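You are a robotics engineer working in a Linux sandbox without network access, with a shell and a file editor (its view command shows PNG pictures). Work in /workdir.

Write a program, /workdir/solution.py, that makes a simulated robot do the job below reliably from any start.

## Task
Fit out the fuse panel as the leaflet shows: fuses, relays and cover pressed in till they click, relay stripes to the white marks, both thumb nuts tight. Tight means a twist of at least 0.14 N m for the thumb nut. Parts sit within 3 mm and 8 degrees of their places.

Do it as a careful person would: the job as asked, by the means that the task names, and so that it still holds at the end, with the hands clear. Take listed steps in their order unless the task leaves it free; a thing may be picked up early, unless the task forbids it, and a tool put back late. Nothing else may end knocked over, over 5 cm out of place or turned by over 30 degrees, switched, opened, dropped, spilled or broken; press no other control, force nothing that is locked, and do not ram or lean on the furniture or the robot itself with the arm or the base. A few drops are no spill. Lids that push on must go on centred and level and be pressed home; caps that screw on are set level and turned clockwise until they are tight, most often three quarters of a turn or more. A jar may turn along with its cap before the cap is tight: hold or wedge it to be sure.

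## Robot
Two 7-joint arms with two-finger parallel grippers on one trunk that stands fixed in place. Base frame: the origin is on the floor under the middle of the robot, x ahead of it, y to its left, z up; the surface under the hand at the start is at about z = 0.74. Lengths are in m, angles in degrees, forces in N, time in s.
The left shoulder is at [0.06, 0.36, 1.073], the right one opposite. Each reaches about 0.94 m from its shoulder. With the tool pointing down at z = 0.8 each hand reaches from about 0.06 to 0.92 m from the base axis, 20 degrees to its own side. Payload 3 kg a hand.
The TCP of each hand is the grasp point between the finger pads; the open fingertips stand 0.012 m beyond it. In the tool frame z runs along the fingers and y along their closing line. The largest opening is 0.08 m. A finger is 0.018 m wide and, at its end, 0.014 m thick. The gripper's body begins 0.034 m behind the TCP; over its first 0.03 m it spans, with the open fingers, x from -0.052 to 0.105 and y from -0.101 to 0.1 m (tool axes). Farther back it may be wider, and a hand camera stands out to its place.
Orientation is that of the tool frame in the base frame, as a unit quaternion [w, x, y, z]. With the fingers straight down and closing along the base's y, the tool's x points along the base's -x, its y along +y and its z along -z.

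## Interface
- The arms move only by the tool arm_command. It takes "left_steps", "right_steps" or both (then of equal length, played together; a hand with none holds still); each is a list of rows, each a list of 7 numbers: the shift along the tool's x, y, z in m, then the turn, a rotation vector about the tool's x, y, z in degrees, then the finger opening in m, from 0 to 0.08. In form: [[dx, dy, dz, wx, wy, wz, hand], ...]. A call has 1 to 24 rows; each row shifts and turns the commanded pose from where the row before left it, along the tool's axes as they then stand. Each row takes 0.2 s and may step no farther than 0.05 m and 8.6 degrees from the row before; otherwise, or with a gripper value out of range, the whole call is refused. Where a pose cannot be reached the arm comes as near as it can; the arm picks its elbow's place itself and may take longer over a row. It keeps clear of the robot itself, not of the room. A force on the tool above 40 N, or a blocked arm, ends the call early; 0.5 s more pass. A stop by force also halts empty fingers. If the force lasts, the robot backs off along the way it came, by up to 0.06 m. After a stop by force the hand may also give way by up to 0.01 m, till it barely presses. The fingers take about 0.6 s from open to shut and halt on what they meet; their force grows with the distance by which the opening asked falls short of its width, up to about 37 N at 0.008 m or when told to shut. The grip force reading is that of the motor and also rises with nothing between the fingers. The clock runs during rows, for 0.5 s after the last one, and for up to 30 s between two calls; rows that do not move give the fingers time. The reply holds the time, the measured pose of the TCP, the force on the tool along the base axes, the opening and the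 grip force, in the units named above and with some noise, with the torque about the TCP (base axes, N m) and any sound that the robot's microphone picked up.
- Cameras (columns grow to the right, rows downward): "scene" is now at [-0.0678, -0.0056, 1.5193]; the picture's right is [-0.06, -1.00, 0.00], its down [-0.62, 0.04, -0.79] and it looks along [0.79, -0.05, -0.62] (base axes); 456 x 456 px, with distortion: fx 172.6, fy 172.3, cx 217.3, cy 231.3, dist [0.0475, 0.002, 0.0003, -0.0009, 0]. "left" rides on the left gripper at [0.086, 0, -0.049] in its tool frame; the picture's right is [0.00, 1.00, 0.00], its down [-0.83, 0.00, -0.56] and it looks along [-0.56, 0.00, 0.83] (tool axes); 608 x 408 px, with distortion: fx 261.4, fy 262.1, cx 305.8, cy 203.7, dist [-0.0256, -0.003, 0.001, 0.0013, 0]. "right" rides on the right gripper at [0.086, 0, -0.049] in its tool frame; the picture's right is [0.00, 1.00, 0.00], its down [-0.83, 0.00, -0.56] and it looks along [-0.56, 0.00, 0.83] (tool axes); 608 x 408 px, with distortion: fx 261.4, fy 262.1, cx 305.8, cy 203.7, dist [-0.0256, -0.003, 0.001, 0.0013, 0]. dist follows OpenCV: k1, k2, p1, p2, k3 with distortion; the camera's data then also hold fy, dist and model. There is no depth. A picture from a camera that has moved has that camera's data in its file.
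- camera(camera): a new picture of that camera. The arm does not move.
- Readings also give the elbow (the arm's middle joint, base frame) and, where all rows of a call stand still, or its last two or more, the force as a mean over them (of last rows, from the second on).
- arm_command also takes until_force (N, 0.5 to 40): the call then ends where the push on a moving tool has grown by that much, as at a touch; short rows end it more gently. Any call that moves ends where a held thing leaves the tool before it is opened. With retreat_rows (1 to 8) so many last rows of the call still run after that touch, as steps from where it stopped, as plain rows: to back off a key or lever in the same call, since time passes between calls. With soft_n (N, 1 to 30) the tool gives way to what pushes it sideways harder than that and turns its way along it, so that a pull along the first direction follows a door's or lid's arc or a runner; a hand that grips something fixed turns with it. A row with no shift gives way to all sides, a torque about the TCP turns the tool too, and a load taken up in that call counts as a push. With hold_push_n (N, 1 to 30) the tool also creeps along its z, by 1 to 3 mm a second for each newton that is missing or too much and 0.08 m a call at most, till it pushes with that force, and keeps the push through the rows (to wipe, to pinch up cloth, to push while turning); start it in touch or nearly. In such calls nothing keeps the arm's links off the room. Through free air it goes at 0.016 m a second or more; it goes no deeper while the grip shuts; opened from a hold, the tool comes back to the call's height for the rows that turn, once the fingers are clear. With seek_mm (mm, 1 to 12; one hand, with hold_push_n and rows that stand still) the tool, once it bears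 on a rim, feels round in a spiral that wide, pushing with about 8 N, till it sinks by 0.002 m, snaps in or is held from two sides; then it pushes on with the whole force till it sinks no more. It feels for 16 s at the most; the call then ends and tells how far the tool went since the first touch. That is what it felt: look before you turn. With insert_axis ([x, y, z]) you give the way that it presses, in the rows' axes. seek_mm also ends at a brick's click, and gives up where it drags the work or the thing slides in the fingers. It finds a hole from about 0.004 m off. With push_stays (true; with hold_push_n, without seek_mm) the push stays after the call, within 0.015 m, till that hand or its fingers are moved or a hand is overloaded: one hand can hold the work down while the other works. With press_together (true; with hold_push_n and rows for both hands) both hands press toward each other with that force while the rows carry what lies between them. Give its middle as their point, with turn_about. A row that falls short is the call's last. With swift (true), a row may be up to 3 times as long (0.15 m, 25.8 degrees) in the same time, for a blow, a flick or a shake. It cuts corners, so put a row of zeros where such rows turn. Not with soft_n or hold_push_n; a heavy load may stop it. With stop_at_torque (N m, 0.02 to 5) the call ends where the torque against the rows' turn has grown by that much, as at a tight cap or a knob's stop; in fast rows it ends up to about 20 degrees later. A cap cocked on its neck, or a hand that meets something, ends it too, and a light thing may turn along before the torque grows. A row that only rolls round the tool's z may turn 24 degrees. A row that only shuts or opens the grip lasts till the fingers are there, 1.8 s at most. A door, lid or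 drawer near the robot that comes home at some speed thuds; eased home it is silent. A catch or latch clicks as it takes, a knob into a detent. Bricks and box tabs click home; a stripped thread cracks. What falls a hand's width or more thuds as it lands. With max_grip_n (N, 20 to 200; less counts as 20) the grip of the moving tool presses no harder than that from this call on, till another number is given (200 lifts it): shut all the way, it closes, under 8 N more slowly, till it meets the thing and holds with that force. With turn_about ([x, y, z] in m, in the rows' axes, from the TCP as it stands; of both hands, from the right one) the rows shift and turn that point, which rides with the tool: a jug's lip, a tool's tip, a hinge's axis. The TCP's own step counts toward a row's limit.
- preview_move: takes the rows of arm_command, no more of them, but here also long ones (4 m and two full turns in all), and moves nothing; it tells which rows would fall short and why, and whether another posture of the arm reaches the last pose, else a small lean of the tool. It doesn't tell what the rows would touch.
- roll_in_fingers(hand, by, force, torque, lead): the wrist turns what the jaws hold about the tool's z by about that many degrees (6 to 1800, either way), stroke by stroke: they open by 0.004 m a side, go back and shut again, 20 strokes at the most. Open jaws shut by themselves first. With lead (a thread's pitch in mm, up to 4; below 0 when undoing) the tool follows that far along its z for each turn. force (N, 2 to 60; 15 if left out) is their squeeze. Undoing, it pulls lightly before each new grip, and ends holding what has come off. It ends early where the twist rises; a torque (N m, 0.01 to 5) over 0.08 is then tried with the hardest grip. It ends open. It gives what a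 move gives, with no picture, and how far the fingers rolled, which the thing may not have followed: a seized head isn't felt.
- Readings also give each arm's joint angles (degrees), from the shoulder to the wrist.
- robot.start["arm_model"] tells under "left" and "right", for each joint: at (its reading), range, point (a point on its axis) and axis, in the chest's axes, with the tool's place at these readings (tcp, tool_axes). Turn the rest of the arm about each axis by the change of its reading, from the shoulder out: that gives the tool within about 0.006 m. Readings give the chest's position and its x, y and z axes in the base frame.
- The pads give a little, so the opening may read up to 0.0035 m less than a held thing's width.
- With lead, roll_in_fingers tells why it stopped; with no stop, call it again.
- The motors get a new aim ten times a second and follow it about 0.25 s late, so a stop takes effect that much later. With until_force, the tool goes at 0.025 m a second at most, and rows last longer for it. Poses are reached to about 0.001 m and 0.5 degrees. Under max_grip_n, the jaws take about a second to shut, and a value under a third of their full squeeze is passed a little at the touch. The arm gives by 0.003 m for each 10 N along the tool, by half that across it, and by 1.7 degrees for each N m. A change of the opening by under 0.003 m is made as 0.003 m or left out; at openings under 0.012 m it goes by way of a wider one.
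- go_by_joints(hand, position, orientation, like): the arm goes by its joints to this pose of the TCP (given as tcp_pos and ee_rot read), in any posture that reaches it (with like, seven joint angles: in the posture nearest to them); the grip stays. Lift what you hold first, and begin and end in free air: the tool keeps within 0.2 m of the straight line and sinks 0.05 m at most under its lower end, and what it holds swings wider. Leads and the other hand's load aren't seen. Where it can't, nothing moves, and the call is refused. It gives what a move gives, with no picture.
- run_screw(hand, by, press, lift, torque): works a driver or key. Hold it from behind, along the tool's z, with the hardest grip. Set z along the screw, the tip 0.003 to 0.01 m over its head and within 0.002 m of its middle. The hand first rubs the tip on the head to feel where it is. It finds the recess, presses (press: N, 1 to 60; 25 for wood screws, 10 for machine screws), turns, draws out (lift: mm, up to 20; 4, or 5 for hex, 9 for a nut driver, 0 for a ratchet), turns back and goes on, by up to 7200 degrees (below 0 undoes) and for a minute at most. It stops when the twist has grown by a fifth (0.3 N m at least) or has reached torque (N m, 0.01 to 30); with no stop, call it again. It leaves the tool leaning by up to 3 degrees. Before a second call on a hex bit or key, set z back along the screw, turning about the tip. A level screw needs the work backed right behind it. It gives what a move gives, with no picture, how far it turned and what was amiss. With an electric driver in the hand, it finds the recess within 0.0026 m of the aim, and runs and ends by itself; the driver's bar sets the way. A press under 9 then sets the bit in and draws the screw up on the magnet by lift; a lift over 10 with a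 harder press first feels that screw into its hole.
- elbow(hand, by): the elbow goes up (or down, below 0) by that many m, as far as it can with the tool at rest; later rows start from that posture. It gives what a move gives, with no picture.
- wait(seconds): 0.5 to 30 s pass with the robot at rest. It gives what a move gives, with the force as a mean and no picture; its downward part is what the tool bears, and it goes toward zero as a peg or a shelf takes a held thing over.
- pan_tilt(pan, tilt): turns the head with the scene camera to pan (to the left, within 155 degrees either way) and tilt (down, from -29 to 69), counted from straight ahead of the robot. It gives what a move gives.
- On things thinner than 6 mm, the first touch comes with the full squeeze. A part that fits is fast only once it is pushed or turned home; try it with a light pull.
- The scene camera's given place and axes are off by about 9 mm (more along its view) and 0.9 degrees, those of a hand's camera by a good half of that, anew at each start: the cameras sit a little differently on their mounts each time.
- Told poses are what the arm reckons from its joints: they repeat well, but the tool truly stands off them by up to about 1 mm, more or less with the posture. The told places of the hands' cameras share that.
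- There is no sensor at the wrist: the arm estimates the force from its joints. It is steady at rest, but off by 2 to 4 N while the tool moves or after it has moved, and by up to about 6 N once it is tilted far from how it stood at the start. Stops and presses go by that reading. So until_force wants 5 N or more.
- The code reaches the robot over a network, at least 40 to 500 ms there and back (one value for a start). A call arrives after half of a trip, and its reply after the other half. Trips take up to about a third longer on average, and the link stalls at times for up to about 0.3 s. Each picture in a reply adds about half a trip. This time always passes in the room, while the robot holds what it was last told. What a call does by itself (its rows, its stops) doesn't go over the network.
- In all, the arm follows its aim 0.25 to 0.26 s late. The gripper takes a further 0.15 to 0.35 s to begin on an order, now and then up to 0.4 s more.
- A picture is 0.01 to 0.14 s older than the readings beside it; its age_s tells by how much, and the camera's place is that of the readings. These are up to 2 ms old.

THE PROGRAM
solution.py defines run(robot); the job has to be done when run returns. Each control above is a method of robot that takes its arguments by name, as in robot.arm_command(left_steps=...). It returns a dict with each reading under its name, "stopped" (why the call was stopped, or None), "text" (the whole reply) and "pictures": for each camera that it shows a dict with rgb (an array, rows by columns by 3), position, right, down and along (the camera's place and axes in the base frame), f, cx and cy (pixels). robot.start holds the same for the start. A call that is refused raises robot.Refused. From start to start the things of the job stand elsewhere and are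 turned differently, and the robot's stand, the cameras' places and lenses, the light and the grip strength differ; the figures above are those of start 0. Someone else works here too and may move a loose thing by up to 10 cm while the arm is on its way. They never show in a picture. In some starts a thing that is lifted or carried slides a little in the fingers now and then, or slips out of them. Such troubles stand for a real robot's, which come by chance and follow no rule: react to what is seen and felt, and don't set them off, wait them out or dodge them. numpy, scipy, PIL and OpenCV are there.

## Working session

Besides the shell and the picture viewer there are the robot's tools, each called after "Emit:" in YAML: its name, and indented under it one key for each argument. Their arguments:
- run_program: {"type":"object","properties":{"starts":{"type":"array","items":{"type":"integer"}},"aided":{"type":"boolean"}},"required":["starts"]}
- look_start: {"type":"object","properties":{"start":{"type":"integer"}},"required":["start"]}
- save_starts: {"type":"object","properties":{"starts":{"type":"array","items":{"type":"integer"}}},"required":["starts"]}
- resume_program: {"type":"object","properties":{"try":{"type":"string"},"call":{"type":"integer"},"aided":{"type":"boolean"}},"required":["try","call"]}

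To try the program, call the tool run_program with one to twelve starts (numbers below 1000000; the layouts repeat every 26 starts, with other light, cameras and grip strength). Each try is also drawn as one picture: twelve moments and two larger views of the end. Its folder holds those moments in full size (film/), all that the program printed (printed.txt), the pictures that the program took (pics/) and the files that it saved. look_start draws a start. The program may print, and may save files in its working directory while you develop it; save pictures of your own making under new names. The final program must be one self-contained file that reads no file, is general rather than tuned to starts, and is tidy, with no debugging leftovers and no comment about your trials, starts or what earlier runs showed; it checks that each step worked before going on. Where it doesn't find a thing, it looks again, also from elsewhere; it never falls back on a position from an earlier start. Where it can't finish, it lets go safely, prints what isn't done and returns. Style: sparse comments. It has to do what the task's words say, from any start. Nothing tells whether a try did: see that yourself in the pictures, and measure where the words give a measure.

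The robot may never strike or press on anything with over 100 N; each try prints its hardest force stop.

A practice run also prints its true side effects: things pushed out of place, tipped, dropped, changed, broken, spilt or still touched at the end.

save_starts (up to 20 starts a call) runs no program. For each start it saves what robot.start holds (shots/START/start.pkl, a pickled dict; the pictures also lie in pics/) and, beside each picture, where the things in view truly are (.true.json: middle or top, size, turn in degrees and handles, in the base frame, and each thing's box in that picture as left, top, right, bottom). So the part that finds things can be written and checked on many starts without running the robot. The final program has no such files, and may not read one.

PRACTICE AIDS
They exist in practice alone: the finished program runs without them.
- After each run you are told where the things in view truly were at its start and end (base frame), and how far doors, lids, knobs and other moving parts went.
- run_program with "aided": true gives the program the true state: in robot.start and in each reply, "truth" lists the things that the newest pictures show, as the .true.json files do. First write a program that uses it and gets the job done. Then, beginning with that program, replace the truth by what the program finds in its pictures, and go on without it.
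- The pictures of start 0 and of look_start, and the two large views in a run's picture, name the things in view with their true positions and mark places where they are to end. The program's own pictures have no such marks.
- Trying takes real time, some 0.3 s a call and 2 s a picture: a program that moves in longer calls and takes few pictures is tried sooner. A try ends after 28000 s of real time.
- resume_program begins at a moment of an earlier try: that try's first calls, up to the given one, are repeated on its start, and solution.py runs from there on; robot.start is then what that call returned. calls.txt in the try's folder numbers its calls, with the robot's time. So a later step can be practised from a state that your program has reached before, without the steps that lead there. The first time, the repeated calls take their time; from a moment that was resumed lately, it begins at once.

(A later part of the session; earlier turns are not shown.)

View /workdir/tmp/m.png

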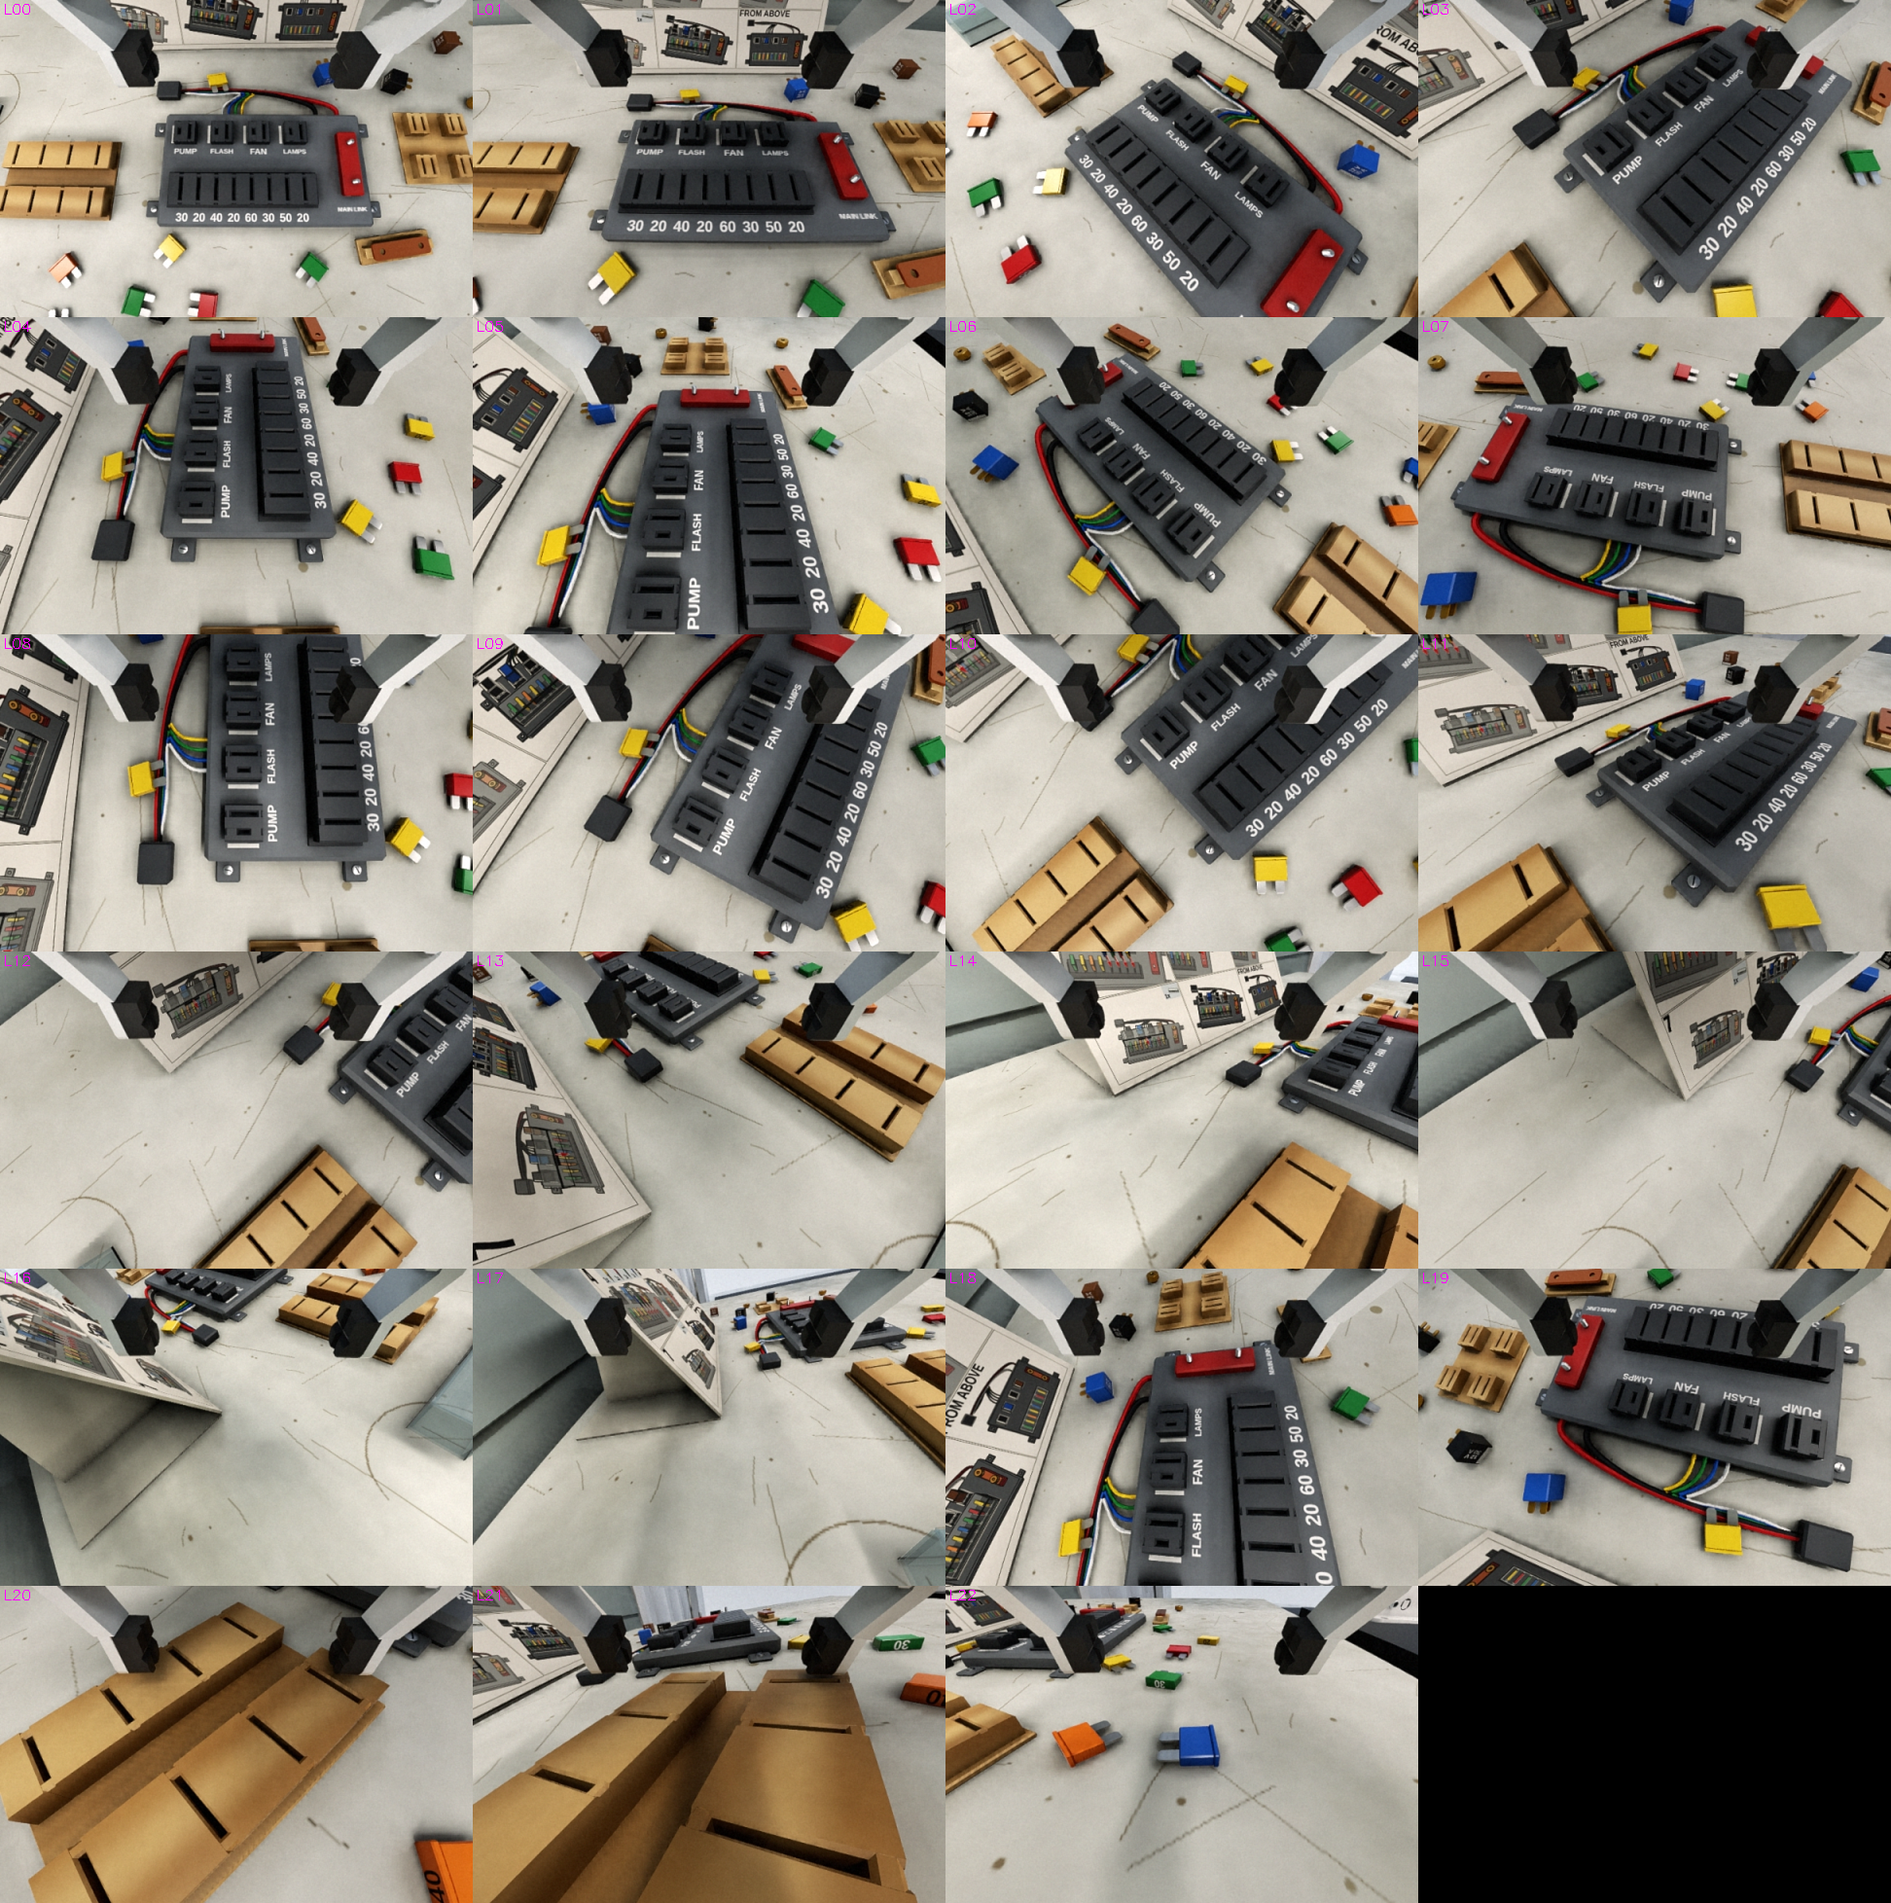

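View /workdir/tmp/m2.png

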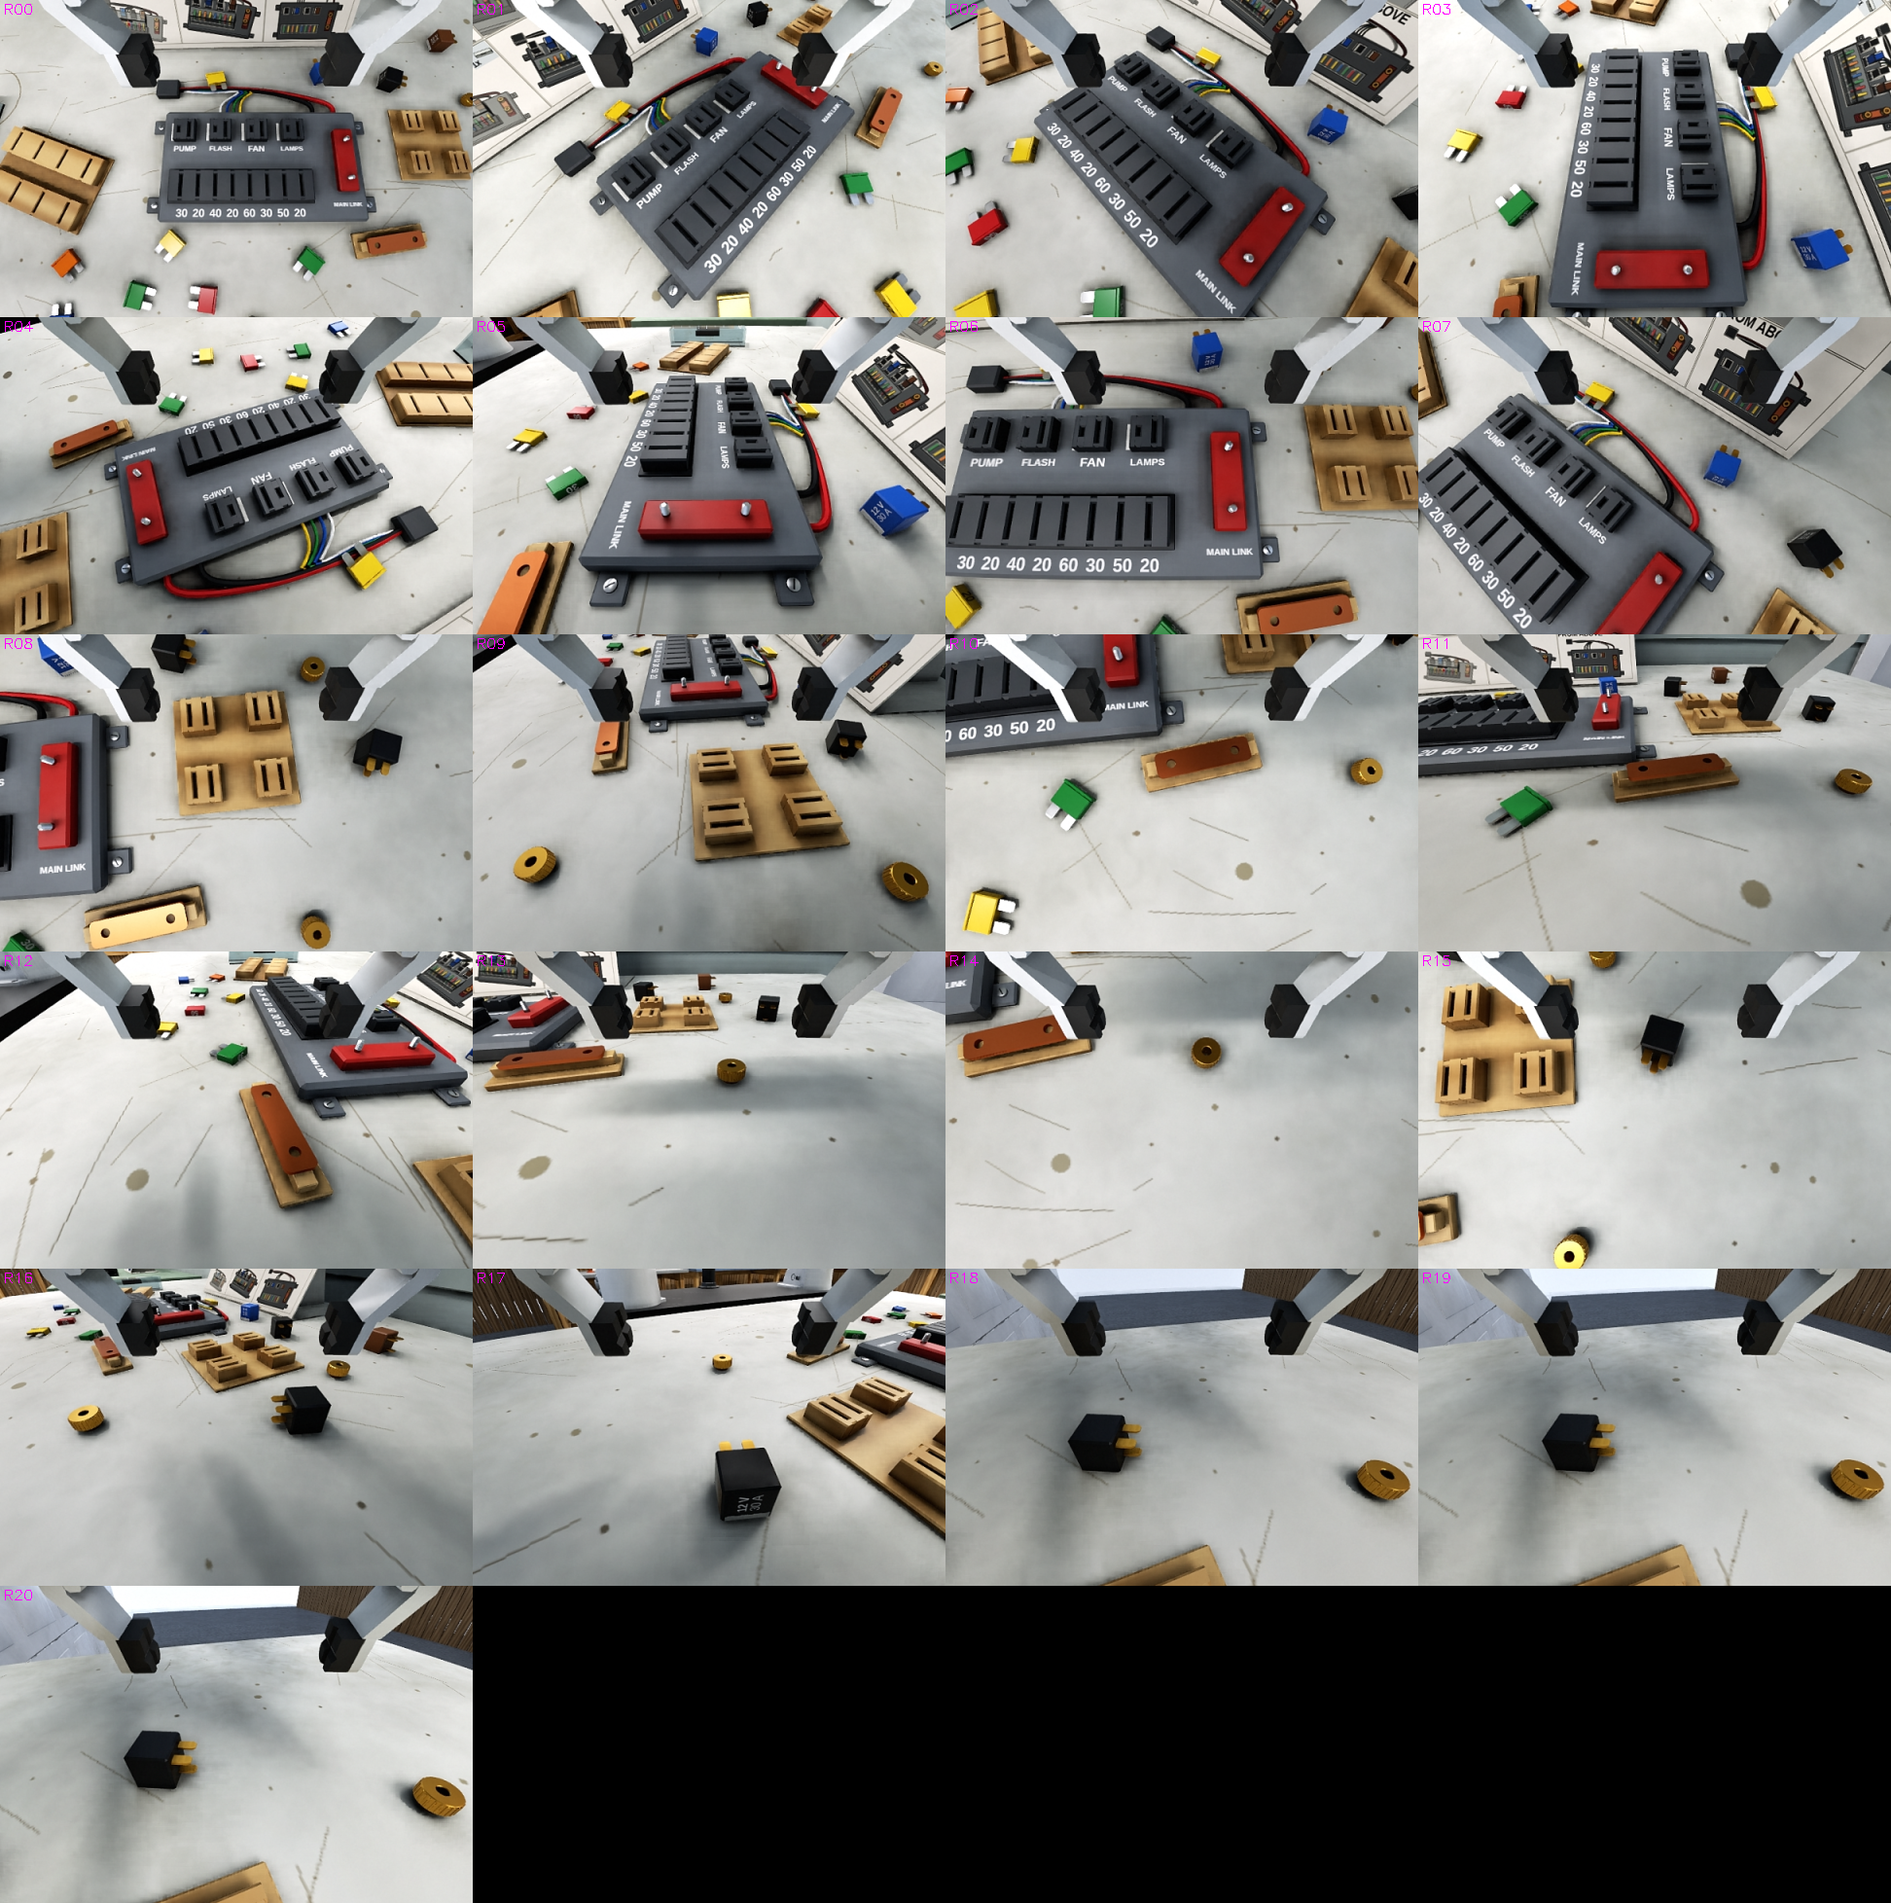

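```bash
cd /workdir
head -12 runs/006_start0/printed.txt | cut -c1-170; python3 - <<'E'
import pickle,glob,numpy as np
from scipy.spatial.transform import Rotation as Rot
def q2R(q): return Rot.from_quat([q[1],q[2],q[3],q[0]]).as_matrix()
for run in('runs/006_start0','runs/006_start26'):
  for h,pre in(('left','L'),('right','R')):
    ts=[];rs=[]
    for f in sorted(glob.glob(f'{run}/{pre}??.pkl')):
        d=pickle.load(open(f,'rb'));p=d['pictures'][h];R=q2R(d[h+'_ee_rot'])
        ts.append(R.T@(p['position']-np.array(d[h+'_tcp_pos'])));rs.append(Rot.from_matrix(R.T@np.array([p['right'],p['down'],p['along']]).T))
    m=Rot.concatenate(rs).mean()
    print(run,h,np.median(ts,0).round(5),np.std(ts,0).round(4),m.as_matrix().T.round(4).tolist(),p['f'],p['fy'],p['cx'],p['cy'],p['dist'])
for s in range(12):
    d=pickle.load(open(f'shots/{s}/start.pkl','rb'))
    for h in('left','right'):
        p=d['pictures'][h];R=np.array(d['arm_model'][h]['tool_axes']).T
        print(s,h,(R.T@(p['position']-np.array(d[h+'_tcp_pos']))).round(4),(R.T@p['along']).round(3),(R.T@p['right']).round(3),p['f'],p['cx'],p['cy'],p['dist'][:2],p['rgb'].shape[:2],d['chest position'] if h=='left' else '')
E
```

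```text
T0 1798656645.5066237
right err mm [-0.2 -0.2  0. ] deg [ 0.11 -0.11  0.11] F [2.4, 0.7, -0.6] w 0.0799 t 1.7 q [-4.4, -20.3, -8.8, 151.4, -3.8, 48.7, -10.2]
left err mm [-0.1   0.5   1.01] deg [ 0.32 -0.19 -0.17] F [2.6, -0.7, 1.8] w 0.0799 t 3.5 q [25.1, 52.0, 8.0, 54.3, 3.4, 91.3, 30.5]
left err mm [ 0.17  0.4  -0.21] deg [ 0.   -0.23  0.23] F [1.7, -1.9, 1.4] w 0.0799 t 5.3 q [29.7, 32.5, 5.1, 96.9, -3.6, 50.5, 36.5]
left err mm [0.99 0.39 0.45] deg [ 0.08 -0.02  0.35] F [0.7, -0.9, 1.2] w 0.0799 t 7.8 q [29.9, 41.9, 1.3, 82.1, 10.2, 58.9, 70.7]
left err mm [ 0.86  0.94 -0.29] deg [-0.13  0.12 -0.08] F [-0.2, -1.3, 0.7] w 0.0799 t 11.6 q [20.9, 46.1, 10.8, 79.8, -11.3, 64.8, -10.3]
left err mm [0.1  0.65 0.38] deg [-0.02  0.1  -0.24] F [1.5, -0.1, 0.4] w 0.0799 t 14.0 q [17.1, 41.4, 16.0, 87.0, -22.3, 59.9, -48.0]
left err mm [ 0.2   0.46 -0.16] deg [ 0.32  0.16 -0.  ] F [0.3, -1.4, 1.1] w 0.0799 t 15.5 q [16.8, 45.1, 19.9, 83.1, -17.3, 55.2, -48.7]
left err mm [-0.09 -0.39  0.55] deg [ 0.25 -0.07 -0.15] F [1.6, -2.7, 0.0] w 0.0799 t 17.9 q [12.1, 40.2, 22.9, 89.6, -30.7, 53.9, -86.8]
left err mm [0.35 0.12 0.25] deg [-0.03 -0.13 -0.33] F [1.7, -0.1, 0.7] w 0.0799 t 20.1 q [5.7, 41.0, 29.5, 92.4, -34.9, 47.5, -119.5]
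left err mm [ 0.1   0.93 -0.12] deg [ 0.07 -0.1   0.06] F [3.2, -1.3, 0.0] w 0.0799 t 23.4 q [29.7, 63.3, 9.2, 49.9, -28.8, 83.6, -47.5]
left err mm [-8.1  -7.52 -1.18] deg [  5.3    3.35 -42.65] F [0.4, -0.4, 2.2] w 0.0799 t 25.4 q [30.3, 74.5, 5.0, 27.6, -16.6, 95.5, -29.1]
runs/006_start0 left [ 8.647e-02 -2.000e-05 -4.781e-02] [0.0006 0.0009 0.0004] [[-0.0008, 1.0, -0.0002], [-0.8265, -0.0008, -0.5629], [-0.5629, -0.0002, 0.8265]] 261.4 262.1 305.8 203.7 [-0.0256 -0.003   0.001   0.0013  0.    ]
runs/006_start0 right [ 0.08631 -0.00019 -0.04879] [0.0006 0.0009 0.0003] [[-0.001, 1.0, 0.0008], [-0.8266, -0.0003, -0.5627], [-0.5627, -0.0012, 0.8266]] 261.4 262.1 305.8 203.7 [-0.0256 -0.003   0.001   0.0013  0.    ]
runs/006_start26 left [ 0.0862  -0.00045 -0.04816] [0.0006 0.0005 0.0004] [[-0.0013, 1.0, -0.0006], [-0.8269, -0.0014, -0.5624], [-0.5624, -0.0002, 0.8269]] 261.4 262.1 305.8 203.7 [-0.0256 -0.003   0.001   0.0013  0.    ]
runs/006_start26 right [ 0.08598 -0.0002  -0.04893] [0.0006 0.0006 0.0003] [[-0.001, 1.0, 0.0002], [-0.8269, -0.0007, -0.5623], [-0.5623, -0.0007, 0.8269]] 261.4 262.1 305.8 203.7 [-0.0256 -0.003   0.001   0.0013  0.    ]
0 left [ 0.0862  0.001  -0.0479] [-0.563 -0.001  0.826] [-0.001  1.     0.001] 261.4 305.8 203.7 [-0.0256 -0.003 ] (408, 608) [-0.0, -0.0001, 1.0728]
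0 right [ 0.0866 -0.0007 -0.0493] [-0.563 -0.002  0.827] [-0.001  1.     0.001] 261.4 305.8 203.7 [-0.0256 -0.003 ] (408, 608) 
1 left [ 0.0865  0.0004 -0.0482] [-0.562 -0.001  0.827] [-0.  1.  0.] 261.4 305.8 203.7 [-0.0256 -0.003 ] (408, 608) [0.0001, 0.0, 1.073]
1 right [ 0.0857 -0.0005 -0.0488] [-0.562 -0.001  0.827] [-0.     1.     0.001] 261.4 305.8 203.7 [-0.0256 -0.003 ] (408, 608) 
2 left [ 0.0863 -0.0003 -0.0481] [-0.562 -0.     0.827] [0.    1.    0.001] 261.4 305.8 203.7 [-0.0256 -0.003 ] (408, 608) [0.0, 0.0001, 1.0731]
2 right [ 0.0853  0.0003 -0.049 ] [-0.562 -0.001  0.827] [0.    1.    0.001] 261.4 305.8 203.7 [-0.0256 -0.003 ] (408, 608) 
3 left [ 0.0868  0.0001 -0.0479] [-0.562  0.001  0.827] [ 0.001  1.    -0.   ] 261.4 305.8 203.7 [-0.0256 -0.003 ] (408, 608) [-0.0002, -0.0, 1.0731]
3 right [ 0.0856 -0.0006 -0.0488] [-0.562  0.     0.827] [ 0.  1. -0.] 261.4 305.8 203.7 [-0.0256 -0.003 ] (408, 608) 
4 left [ 0.0859 -0.0006 -0.048 ] [-0.564 -0.001  0.826] [-0.     1.     0.001] 261.4 305.8 203.7 [-0.0256 -0.003 ] (408, 608) [-0.0001, -0.0, 1.0731]
4 right [ 0.0856  0.     -0.0487] [-0.564 -0.002  0.826] [-0.     1.     0.002] 261.4 305.8 203.7 [-0.0256 -0.003 ] (408, 608) 
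5 left [ 0.0857 -0.0008 -0.0483] [-0.562 -0.001  0.827] [0.    1.    0.001] 261.4 305.8 203.7 [-0.0256 -0.003 ] (408, 608) [-0.0, -0.0, 1.073]
5 right [ 0.0859  0.0006 -0.049 ] [-0.563 -0.     0.827] [0.    1.    0.001] 261.4 305.8 203.7 [-0.0256 -0.003 ] (408, 608) 
6 left [ 0.0855  0.0004 -0.0483] [-0.562 -0.001  0.827] [-0.  1.  0.] 261.4 305.8 203.7 [-0.0256 -0.003 ] (408, 608) [-0.0002, 0.0, 1.0729]
6 right [ 0.0864  0.0003 -0.0488] [-0.562 -0.     0.827] [-0.     1.     0.001] 261.4 305.8 203.7 [-0.0256 -0.003 ] (408, 608) 
7 left [ 0.0867  0.0002 -0.0479] [-0.563 -0.     0.826] [-0.  1.  0.] 261.4 305.8 203.7 [-0.0256 -0.003 ] (408, 608) [-0.0001, -0.0, 1.0729]
7 right [ 0.0858 -0.0009 -0.0486] [-0.563 -0.     0.826] [0. 1. 0.] 261.4 305.8 203.7 [-0.0256 -0.003 ] (408, 608) 
8 left [ 0.0859  0.0007 -0.0483] [-0.562  0.002  0.827] [ 0.001  1.    -0.002] 261.4 305.8 203.7 [-0.0256 -0.003 ] (408, 608) [0.0, 0.0, 1.073]
8 right [ 0.0868 -0.0001 -0.0489] [-0.563  0.002  0.827] [ 0.001  1.    -0.002] 261.4 305.8 203.7 [-0.0256 -0.003 ] (408, 608) 
9 left [ 0.0853 -0.0001 -0.0478] [-0.562  0.001  0.827] [-0.     1.    -0.001] 261.4 305.8 203.7 [-0.0256 -0.003 ] (408, 608) [-0.0001, 0.0001, 1.0728]
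9 right [ 0.0859  0.0006 -0.0488] [-0.562  0.     0.827] [-0.     1.    -0.001] 261.4 305.8 203.7 [-0.0256 -0.003 ] (408, 608) 
10 left [ 0.0856  0.0009 -0.0477] [-0.562 -0.     0.827] [-0.001  1.     0.   ] 261.4 305.8 203.7 [-0.0256 -0.003 ] (408, 608) [-0.0001, 0.0001, 1.0729]
10 right [ 0.0868 -0.0002 -0.0491] [-0.562 -0.001  0.827] [-0.001  1.     0.   ] 261.4 305.8 203.7 [-0.0256 -0.003 ] (408, 608) 
11 left [ 0.0858  0.0006 -0.0481] [-0.562  0.     0.827] [ 0.  1. -0.] 261.4 305.8 203.7 [-0.0256 -0.003 ] (408, 608) [-0.0001, -0.0001, 1.073]
11 right [ 0.0867 -0.0006 -0.0486] [-0.562  0.     0.827] [ 0.  1. -0.] 261.4 305.8 203.7 [-0.0256 -0.003 ] (408, 608) 
```

```bash
cd /workdir; python3 - <<'E'
import pickle,glob,numpy as np
from scipy.spatial.transform import Rotation as Rot
np.set_printoptions(suppress=True,precision=2,linewidth=200)
def q2R(q): return Rot.from_quat([q[1],q[2],q[3],q[0]]).as_matrix()
M=np.array([[0,1,0],[-0.8268,0,-0.5625],[-0.5625,0,0.8268]])
for i in range(23):
  out=[]
  for run in('runs/006_start0','runs/006_start26'):
    d=pickle.load(open(f'{run}/L{i:02d}.pkl','rb'));p=d['pictures']['left']
    R=np.array([p['right'],p['down'],p['along']]).T@M
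    out.append((p['position']-R@[.0862,0,-.048]-d['left_tcp_pos'])*1e3)
  print(i,*out,d['left_tcp_pos'],p['age_s'])
print(d['text'][:300]); print(d['truth'] if 0 else type(d['truth']))
E
```

```text
0 [ 0.38  0.71 -1.43] [-0.09 -0.69  0.34] [0.6646, -0.0195, 0.9559] 0.095
1 [-0.13  0.87  0.  ] [-0.42  0.12  0.26] [0.6208, -0.0194, 0.9094] 0.112
2 [-0.19  0.75 -0.76] [ 0.12  0.56 -0.03] [0.66, -0.0302, 0.8977] 0.11
3 [-0.27  0.53  0.17] [-0.16  0.15 -0.28] [0.672, 0.0285, 0.8611] 0.087
4 [-0.47  0.62 -0.5 ] [-0.21  0.02 -0.12] [0.6699, 0.0359, 0.8799] 0.086
5 [-0.47  0.88  0.29] [-0.87 -0.2  -0.2 ] [0.6701, -0.0229, 0.8768] 0.102
6 [-0.16  1.66 -0.47] [-0.48  0.43 -0.17] [0.6803, 0.0204, 0.8976] 0.11
7 [-0.11  0.89 -0.28] [-1.    0.51 -0.08] [0.6843, 0.0119, 0.8976] 0.084
8 [-0.06 -0.18 -0.14] [-0.84 -0.86  0.33] [0.7107, 0.0005, 0.857] 0.095
9 [-0.31 -0.1  -0.87] [-0.1  -0.04 -0.17] [0.7143, 0.0066, 0.8595] 0.099
10 [ 0.28  0.29 -0.49] [-0.16 -0.04 -0.13] [0.6788, 0.047, 0.8556] 0.106
11 [-0.66  0.46  0.06] [-0.19  0.26  0.35] [0.6427, 0.0803, 0.8507] 0.104
12 [ 0.39  0.03 -0.07] [-0.07 -0.06 -0.28] [0.7799, 0.1734, 0.8752] 0.097
13 [-0.74  1.32 -0.45] [-0.73  1.05 -0.37] [0.7741, 0.2011, 0.8577] 0.095
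14 [-0.76  0.79 -0.09] [-0.69 -0.13  0.35] [0.7411, 0.2126, 0.8495] 0.106
15 [ 0.11  0.84 -0.35] [-0.08 -0.15  0.34] [0.8453, 0.2614, 0.8966] 0.113
16 [-0.54  1.29  0.16] [-0.61  0.83  0.47] [0.8609, 0.284, 0.875] 0.101
17 [-0.32  0.91  0.01] [-0.89  0.49  0.43] [0.8439, 0.3103, 0.8623] 0.109
18 [-1.27 -0.58 -0.64] [-0.85 -1.12 -0.01] [0.6694, -0.0756, 0.883] 0.086
19 [-0.55  1.21 -0.15] [-1.14  0.91 -0.34] [0.7068, -0.0492, 0.869] 0.096
20 [ 0.09  0.61 -0.32] [ 0.07 -0.09  0.11] [0.645, 0.2, 0.7766] 0.109
21 [-1.27 -1.38  0.28] [-0.81 -1.95  0.49] [0.635, 0.2161, 0.7796] 0.082
22 [-0.28  0.18 -0.26] [-1.18  1.12  0.42] [0.4627, 0.2022, 0.8016] 0.089
taken
<class 'list'>
```

```bash
cd /workdir; cat > dev/geo.py <<'E'
import pickle,glob,numpy as np,cv2
from scipy.spatial.transform import Rotation as Rot
from scipy.optimize import least_squares
np.set_printoptions(suppress=True,precision=2,linewidth=200)
M=np.array([[0,1,0],[-0.8268,0,-0.5625],[-0.5625,0,0.8268]])
class V:
    def __init__(s,f,h):
        d=pickle.load(open(f,'rb'));p=d['pictures'][h];s.p=p;s.h=h;s.name=f;s.d=d
        s.R0=np.array([p['right'],p['down'],p['along']]).T;s.t0=np.array(p['position']);s.R=s.R0;s.t=s.t0;s.rgb=p['rgb']
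    def set(s,m,e=np.zeros(6)):
        s.R=Rot.from_rotvec(e[3:]).as_matrix()@s.R0@Rot.from_rotvec(m[3:]).as_matrix();s.t=s.t0+s.R0@m[:3]+e[:3]
    def proj(s,P):
        p=s.p;q=(P-s.t)@s.R;z=np.maximum(q[...,2],1e-3);x=q[...,0]/z;y=q[...,1]/z;k1,k2,p1,p2,k3=p['dist'];r2=np.minimum(x*x+y*y,4)
        f=1+k1*r2+k2*r2*r2
        return np.stack([(x*f+2*p1*x*y+p2*(r2+2*x*x))*p['f']+p['cx'],(y*f+p1*(r2+2*y*y)+2*p2*x*y)*p['fy']+p['cy']],-1)
    def samp(s,P):
        uv=s.proj(P).astype('f4');return cv2.remap(s.rgb,uv[...,0],uv[...,1],cv2.INTER_CUBIC)
def grid(x0,x1,y0,y1,z,res):
    xs=np.arange(x1,x0,-res);ys=np.arange(y1,y0,-res)
    return np.stack(np.broadcast_arrays(xs[:,None],ys[None,:],z),-1)
E
cat > tmp/g1.py <<'E'
import sys;sys.path.insert(0,'dev')
from geo import *
v=V('runs/006_start0/L00.pkl','left');P=grid(.58,.76,-.22,.12,.757,.0005);im=v.samp(P)
m=(im.min(2)>130).astype('u1');m=cv2.morphologyEx(m,cv2.MORPH_CLOSE,np.ones((3,7),'u1'))
n,l,st,c=cv2.connectedComponentsWithStats(m)
for i in range(1,n):
    if 40<st[i,4]<1500: print(st[i],round(.76-c[i,1]*.0005,4),round(.12-c[i,0]*.0005,4))
E
python3 tmp/g1.py
```

```text
[ 97  79   7  55 255] 0.7071 0.0705
[199  80   8  55 381] 0.7064 0.0185
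[301  82   8  53 327] 0.7058 -0.0323
[403  82   8  54 381] 0.7055 -0.0834
[59 91 13 10 96] 0.7123 0.0876
[598 124  20  15 158] 0.6941 -0.1833
[107 149  64  17 897] 0.6819 0.0508
[208 150  65  15 788] 0.6813 -0.0007
[320 150  47  17 708] 0.681 -0.0517
[412 152  65  15 774] 0.6805 -0.1028
[597 238  21  12 159] 0.638 -0.1837
[ 56 311  16  12 138] 0.6015 0.0884
[546 311  80  13 994] 0.6015 -0.1722
[637 316  15   9  58] 0.5999 -0.201
[122 323  33  24 649] 0.5927 0.0505
[167 324  33  23 661] 0.5923 0.0281
[212 324  33  23 605] 0.5924 0.0052
[257 324  33  23 638] 0.5922 -0.0169
[303 325  32  23 659] 0.5921 -0.0392
[347 325  33  23 634] 0.592 -0.0618
[392 325  32  23 628] 0.5918 -0.084
[437 325  33  24 617] 0.5916 -0.1067
```

```bash
cd /workdir; cat > dev/ba.py <<'E'
import sys;sys.path.insert(0,'dev')
from geo import *
run=sys.argv[1]
L=[(0.5921,0.0505-0.02245*i,.008,.0107) for i in range(8)]+[(0.6815,0.0508-0.0512*i,.0072,.020) for i in range(4)]+[(0.6015,-0.1722,.006,.0235)]
L=np.array(L);pts=np.c_[L[:,:2],np.full(len(L),.757)]
vs=[V(f'{run}/L{i:02d}.pkl','left') for i in list(range(12))+[18,19]]+[V(f'{run}/R{i:02d}.pkl','right') for i in range(9)]
def meas(v,c,hx,hy,grow):
    c=c.copy()
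    for it in range(4):
        P=grid(c[0]-hx-grow*(it<2),c[0]+hx+grow*(it<2),c[1]-hy,c[1]+hy,c[2],.0003)
        uv=v.proj(P)
        if uv.min()<2 or uv[...,0].max()>605 or uv[...,1].max()>405: return None
        if uv[...,1].max()>285 and (np.abs(np.abs(uv[...,0]-305)-190)<90).any(): return None
        g=v.samp(P).astype('f4').mean(2);bg=np.percentile(g,20);top=np.percentile(g,95)
        if top-bg<50: return None
        w=np.clip((g-bg)/(top-bg)-.2,0,.7);c[:2]=(P[...,:2]*w[...,None]).sum((0,1))/w.sum()
    if w[0].mean()>.02 or w[-1].mean()>.02 or w[:,0].mean()>.05 or w[:,-1].mean()>.05: return None
    if min(g[0].mean(),g[-1].mean())<.6*bg: return None
    return v.proj(c)
mount={'left':np.zeros(6),'right':np.zeros(6)};E=np.zeros((len(vs),6))
for rnd in range(5):
    obs=[]
    for k,v in enumerate(vs):
        for j in range(len(L)):
            if rnd<2 and j<8 and k not in(0,14): continue
            uv=meas(v,pts[j],L[j,2],L[j,3]+(0.005 if rnd<2 and j>7 else 0),0.004 if rnd<2 else 0)
            if uv is not None: obs.append((k,j,*uv))
    obs=np.array(obs);K=obs[:,0].astype(int);J=obs[:,1].astype(int)
    def unpack(x): return {'left':x[:6],'right':x[6:12]},np.c_[x[13:13+2*len(L)].reshape(-1,2),np.full(len(L),x[12])],x[13+2*len(L):].reshape(-1,6)
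    def res(x):
        m,p,e=unpack(x);out=[]
        for k,v in enumerate(vs):
            v.set(m[v.h],e[k]);s=K==k;out.append((v.proj(p[J[s]])-obs[s,2:]).ravel()/.25)
        out.append((e/[.0005,.0005,.0005,.001,.001,.001]).ravel());out.append(x[:12]/np.tile([.005]*3+[.01]*3,2));out.append((p[:,:2]-L[:,:2]).ravel()/.02)
        return np.concatenate(out)
    x=np.r_[mount['left'],mount['right'],pts[0,2],pts[:,:2].ravel(),E.ravel()]
    r=least_squares(res,x,loss='soft_l1',x_scale=1e-3,max_nfev=15);mount,pts,E=unpack(r.x);rr=res(r.x)[:2*len(obs)]*.25
    print(rnd,len(obs),'med px',np.median(np.abs(rr)),np.percentile(np.abs(rr),95))
for h in mount: print(h,mount[h][:3]*1e3,np.degrees(mount[h][3:]))
print(pts*1e3);print(np.c_[E[:,:3]*1e3,np.degrees(E[:,3:])])
pickle.dump((mount,pts,{v.name:e for v,e in zip(vs,E)}),open(f'tmp/ba_{run.split("_")[-1]}.pkl','wb'))
E
python3 dev/ba.py runs/006_start0; python3 dev/ba.py runs/006_start26 | head -20
```

```text
0 101 med px 0.08982199887302045 0.43169922644666897
1 102 med px 0.052728273602241416 0.20217648278589023
2 226 med px 0.04818897790718779 0.1843630552491447
3 227 med px 0.04621766274779304 0.1858985701700675
4 227 med px 0.04619137821021724 0.18493225443953773
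left [4.25 0.87 6.25] [-0.1   0.06 -0.35]
right [ 3.41 -2.79  1.89] [-0.12  0.12  0.43]
[[ 594.94   53.05  755.94]
 [ 594.84   31.1   755.94]
 [ 594.85    8.78  755.94]
 [ 594.79  -13.1   755.94]
 [ 594.81  -34.84  755.94]
 [ 594.78  -57.37  755.94]
 [ 594.8   -79.16  755.94]
 [ 594.69 -101.45  755.94]
 [ 682.68   54.11  755.94]
 [ 682.29    3.89  755.94]
 [ 682.22  -46.49  755.94]
 [ 682.15  -97.14  755.94]
 [ 604.84 -165.92  755.94]]
[[-0.3  -0.16  0.24 -0.01  0.02 -0.  ]
 [-0.36 -0.61  0.    0.   -0.01 -0.02]
 [-0.18 -0.52  0.31 -0.    0.02 -0.02]
 [ 0.14 -0.37 -0.12 -0.01  0.   -0.01]
 [ 0.23 -0.27  0.21 -0.01  0.   -0.01]
 [-0.01  0.   -0.25 -0.01  0.01  0.03]
 [ 0.7  -0.63 -0.26 -0.02 -0.02 -0.  ]
 [ 0.16 -0.1  -0.12 -0.01 -0.01 -0.  ]
 [-0.02 -0.24  0.21 -0.01 -0.01  0.02]
 [-0.01 -0.4   0.07 -0.02  0.01  0.03]
 [-0.16 -0.09 -0.26 -0.    0.   -0.  ]
 [ 0.2   0.31  0.09 -0.   -0.    0.  ]
 [-0.34 -0.74  0.09 -0.01  0.01  0.02]
 [ 0.49 -0.21 -0.38 -0.01 -0.02 -0.02]
 [-0.41  1.18  0.63  0.02  0.01  0.03]
 [-0.93  1.21 -0.09  0.01  0.05  0.01]
 [ 0.06  0.53 -0.08  0.01  0.02 -0.02]
 [ 0.25  0.58 -0.05  0.08  0.    0.01]
 [ 0.03  1.44  0.4   0.05  0.   -0.  ]
 [ 0.35  0.13 -0.19  0.01  0.02 -0.01]
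 [-0.13  0.5  -0.15  0.    0.03 -0.  ]
 [ 0.34  0.56  0.02  0.01 -0.01 -0.02]
 [-0.31 -0.14 -0.08 -0.01  0.01  0.01]]
0 84 med px 0.09523005038421672 0.45635788826813145
1 102 med px 0.06300838496031247 0.2411649690608811
2 228 med px 0.04833221780931751 0.18739697304300051
3 228 med px 0.049362853964396436 0.18897384774544435
4 228 med px 0.04912326955728474 0.18904873110214027
left [-1.52 -0.06 -8.26] [-0.02 -0.42 -0.4 ]
right [-4.18 -2.42 -6.1 ] [-0.08  0.05 -0.28]
[[ 595.2    51.96  757.45]
 [ 595.12   29.98  757.45]
 [ 595.15    7.73  757.45]
 [ 595.11  -14.12  757.45]
 [ 595.14  -35.85  757.45]
 [ 595.16  -58.36  757.45]
 [ 595.15  -80.08  757.45]
 [ 595.08 -102.38  757.45]
 [ 682.8    53.09  757.45]
 [ 682.48    2.76  757.45]
 [ 682.45  -47.46  757.45]
 [ 682.43  -97.94  757.45]
 [ 605.38 -166.66  757.45]]
```

```bash
cd /workdir; cat > dev/geo2.py <<'E'
from geo import *
mount,pts,Es=pickle.load(open('tmp/ba_start0.pkl','rb'))
run='runs/006_start0'
ALL={}
for f in sorted(glob.glob(run+'/[LR]??.pkl')):
    h='left' if '/L' in f else 'right';v=V(f,h);v.set(mount[h],Es.get(f,np.zeros(6)));ALL[f[-7:-4]]=v
good=[v for v in ALL.values() if v.name in Es]
def stack(P,vs,maxang=50):
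    out=[]
    c=P.reshape(-1,3).mean(0)
    for v in vs:
        uv=v.proj(P);ok=(uv.min(-1)>1)&(uv[...,0]<606)&(uv[...,1]<406)&~((uv[...,1]>285)&(np.abs(np.abs(uv[...,0]-305)-190)<100))
        d=v.t-P;ok&=np.degrees(np.arccos(d[...,2]/np.linalg.norm(d,axis=-1)))<maxang
        im=v.samp(P).astype('f4');im[~ok]=np.nan;out.append(im)
    return np.array(out)
def sweep(box,zs,vs=good):
    r=[]
    for z in zs:
        S=stack(grid(*box,z,.0004),vs,60).mean(-1);S=S[np.isfinite(S).all((1,2))]
        S=np.array([s-cv2.GaussianBlur(s,(0,0),5) for s in S]);S/=S.std((1,2),keepdims=True);r.append(S.mean(0).std())
    i=int(np.argmax(r));return zs[i],r[i],len(S)
def show(im,box,res,out=None,step=.01,gam=.6):
    im=(255*(np.nan_to_num(im).clip(0,255)/255)**gam).astype('u1')[...,::-1].copy()
    im=cv2.copyMakeBorder(im,16,0,34,0,0,value=(255,255,255))
    for x in np.arange(np.ceil(box[0]/step),box[1]/step)*step:
        r=int(round((box[1]-x)/res))+16;cv2.line(im,(28,r),(40,r),(0,0,255));cv2.putText(im,f'{x*1e3:.0f}',(0,r+4),0,.38,(0,0,0))
        for y in np.arange(np.ceil(box[2]/step),box[3]/step)*step:
            c=int(round((box[3]-y)/res))+34;cv2.circle(im,(c,r),1,(0,255,255),-1)
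    for y in np.arange(np.ceil(box[2]/step),box[3]/step)*step:
        c=int(round((box[3]-y)/res))+34;cv2.putText(im,f'{y*1e3:.0f}',(c-12,11),0,.36,(0,0,0))
    if out: cv2.imwrite(out,im)
    return im
E
cat > tmp/g2.py <<'E'
import sys,warnings;sys.path.insert(0,'dev');warnings.simplefilter('ignore')
from geo2 import *
zs=np.arange(.738,.795,.0005)
for n,b in dict(block=(.615,.645,-.05,.0),sock=(.70,.718,-.005,.012),red=(.62,.70,-.185,-.155),tab=(.593,.61,.08,.10),conn=(.755,.79,.06,.1),wire=(.765,.785,-.06,-.02),table=(.53,.57,-.05,.02)).items(): print(n,sweep(b,zs))
b=(.57,.81,-.225,.125)
show(np.nanmedian(stack(grid(*b,.756,.0002),good),0),b,.0002,'tmp/m.png')
E
python3 tmp/g2.py
```

```text
block (np.float64(0.7699999999999965), np.float32(0.8270647), 16)
sock (np.float64(0.7679999999999967), np.float32(0.8475781), 19)
red (np.float64(0.7694999999999965), np.float32(0.61048883), 8)
tab (np.float64(0.7429999999999994), np.float32(0.7010121), 9)
conn (np.float64(0.7419999999999995), np.float32(0.7252318), 5)
wire (np.float64(0.7429999999999994), np.float32(0.88987494), 11)
table (np.float64(0.738), np.float32(0.87402266), 9)
```

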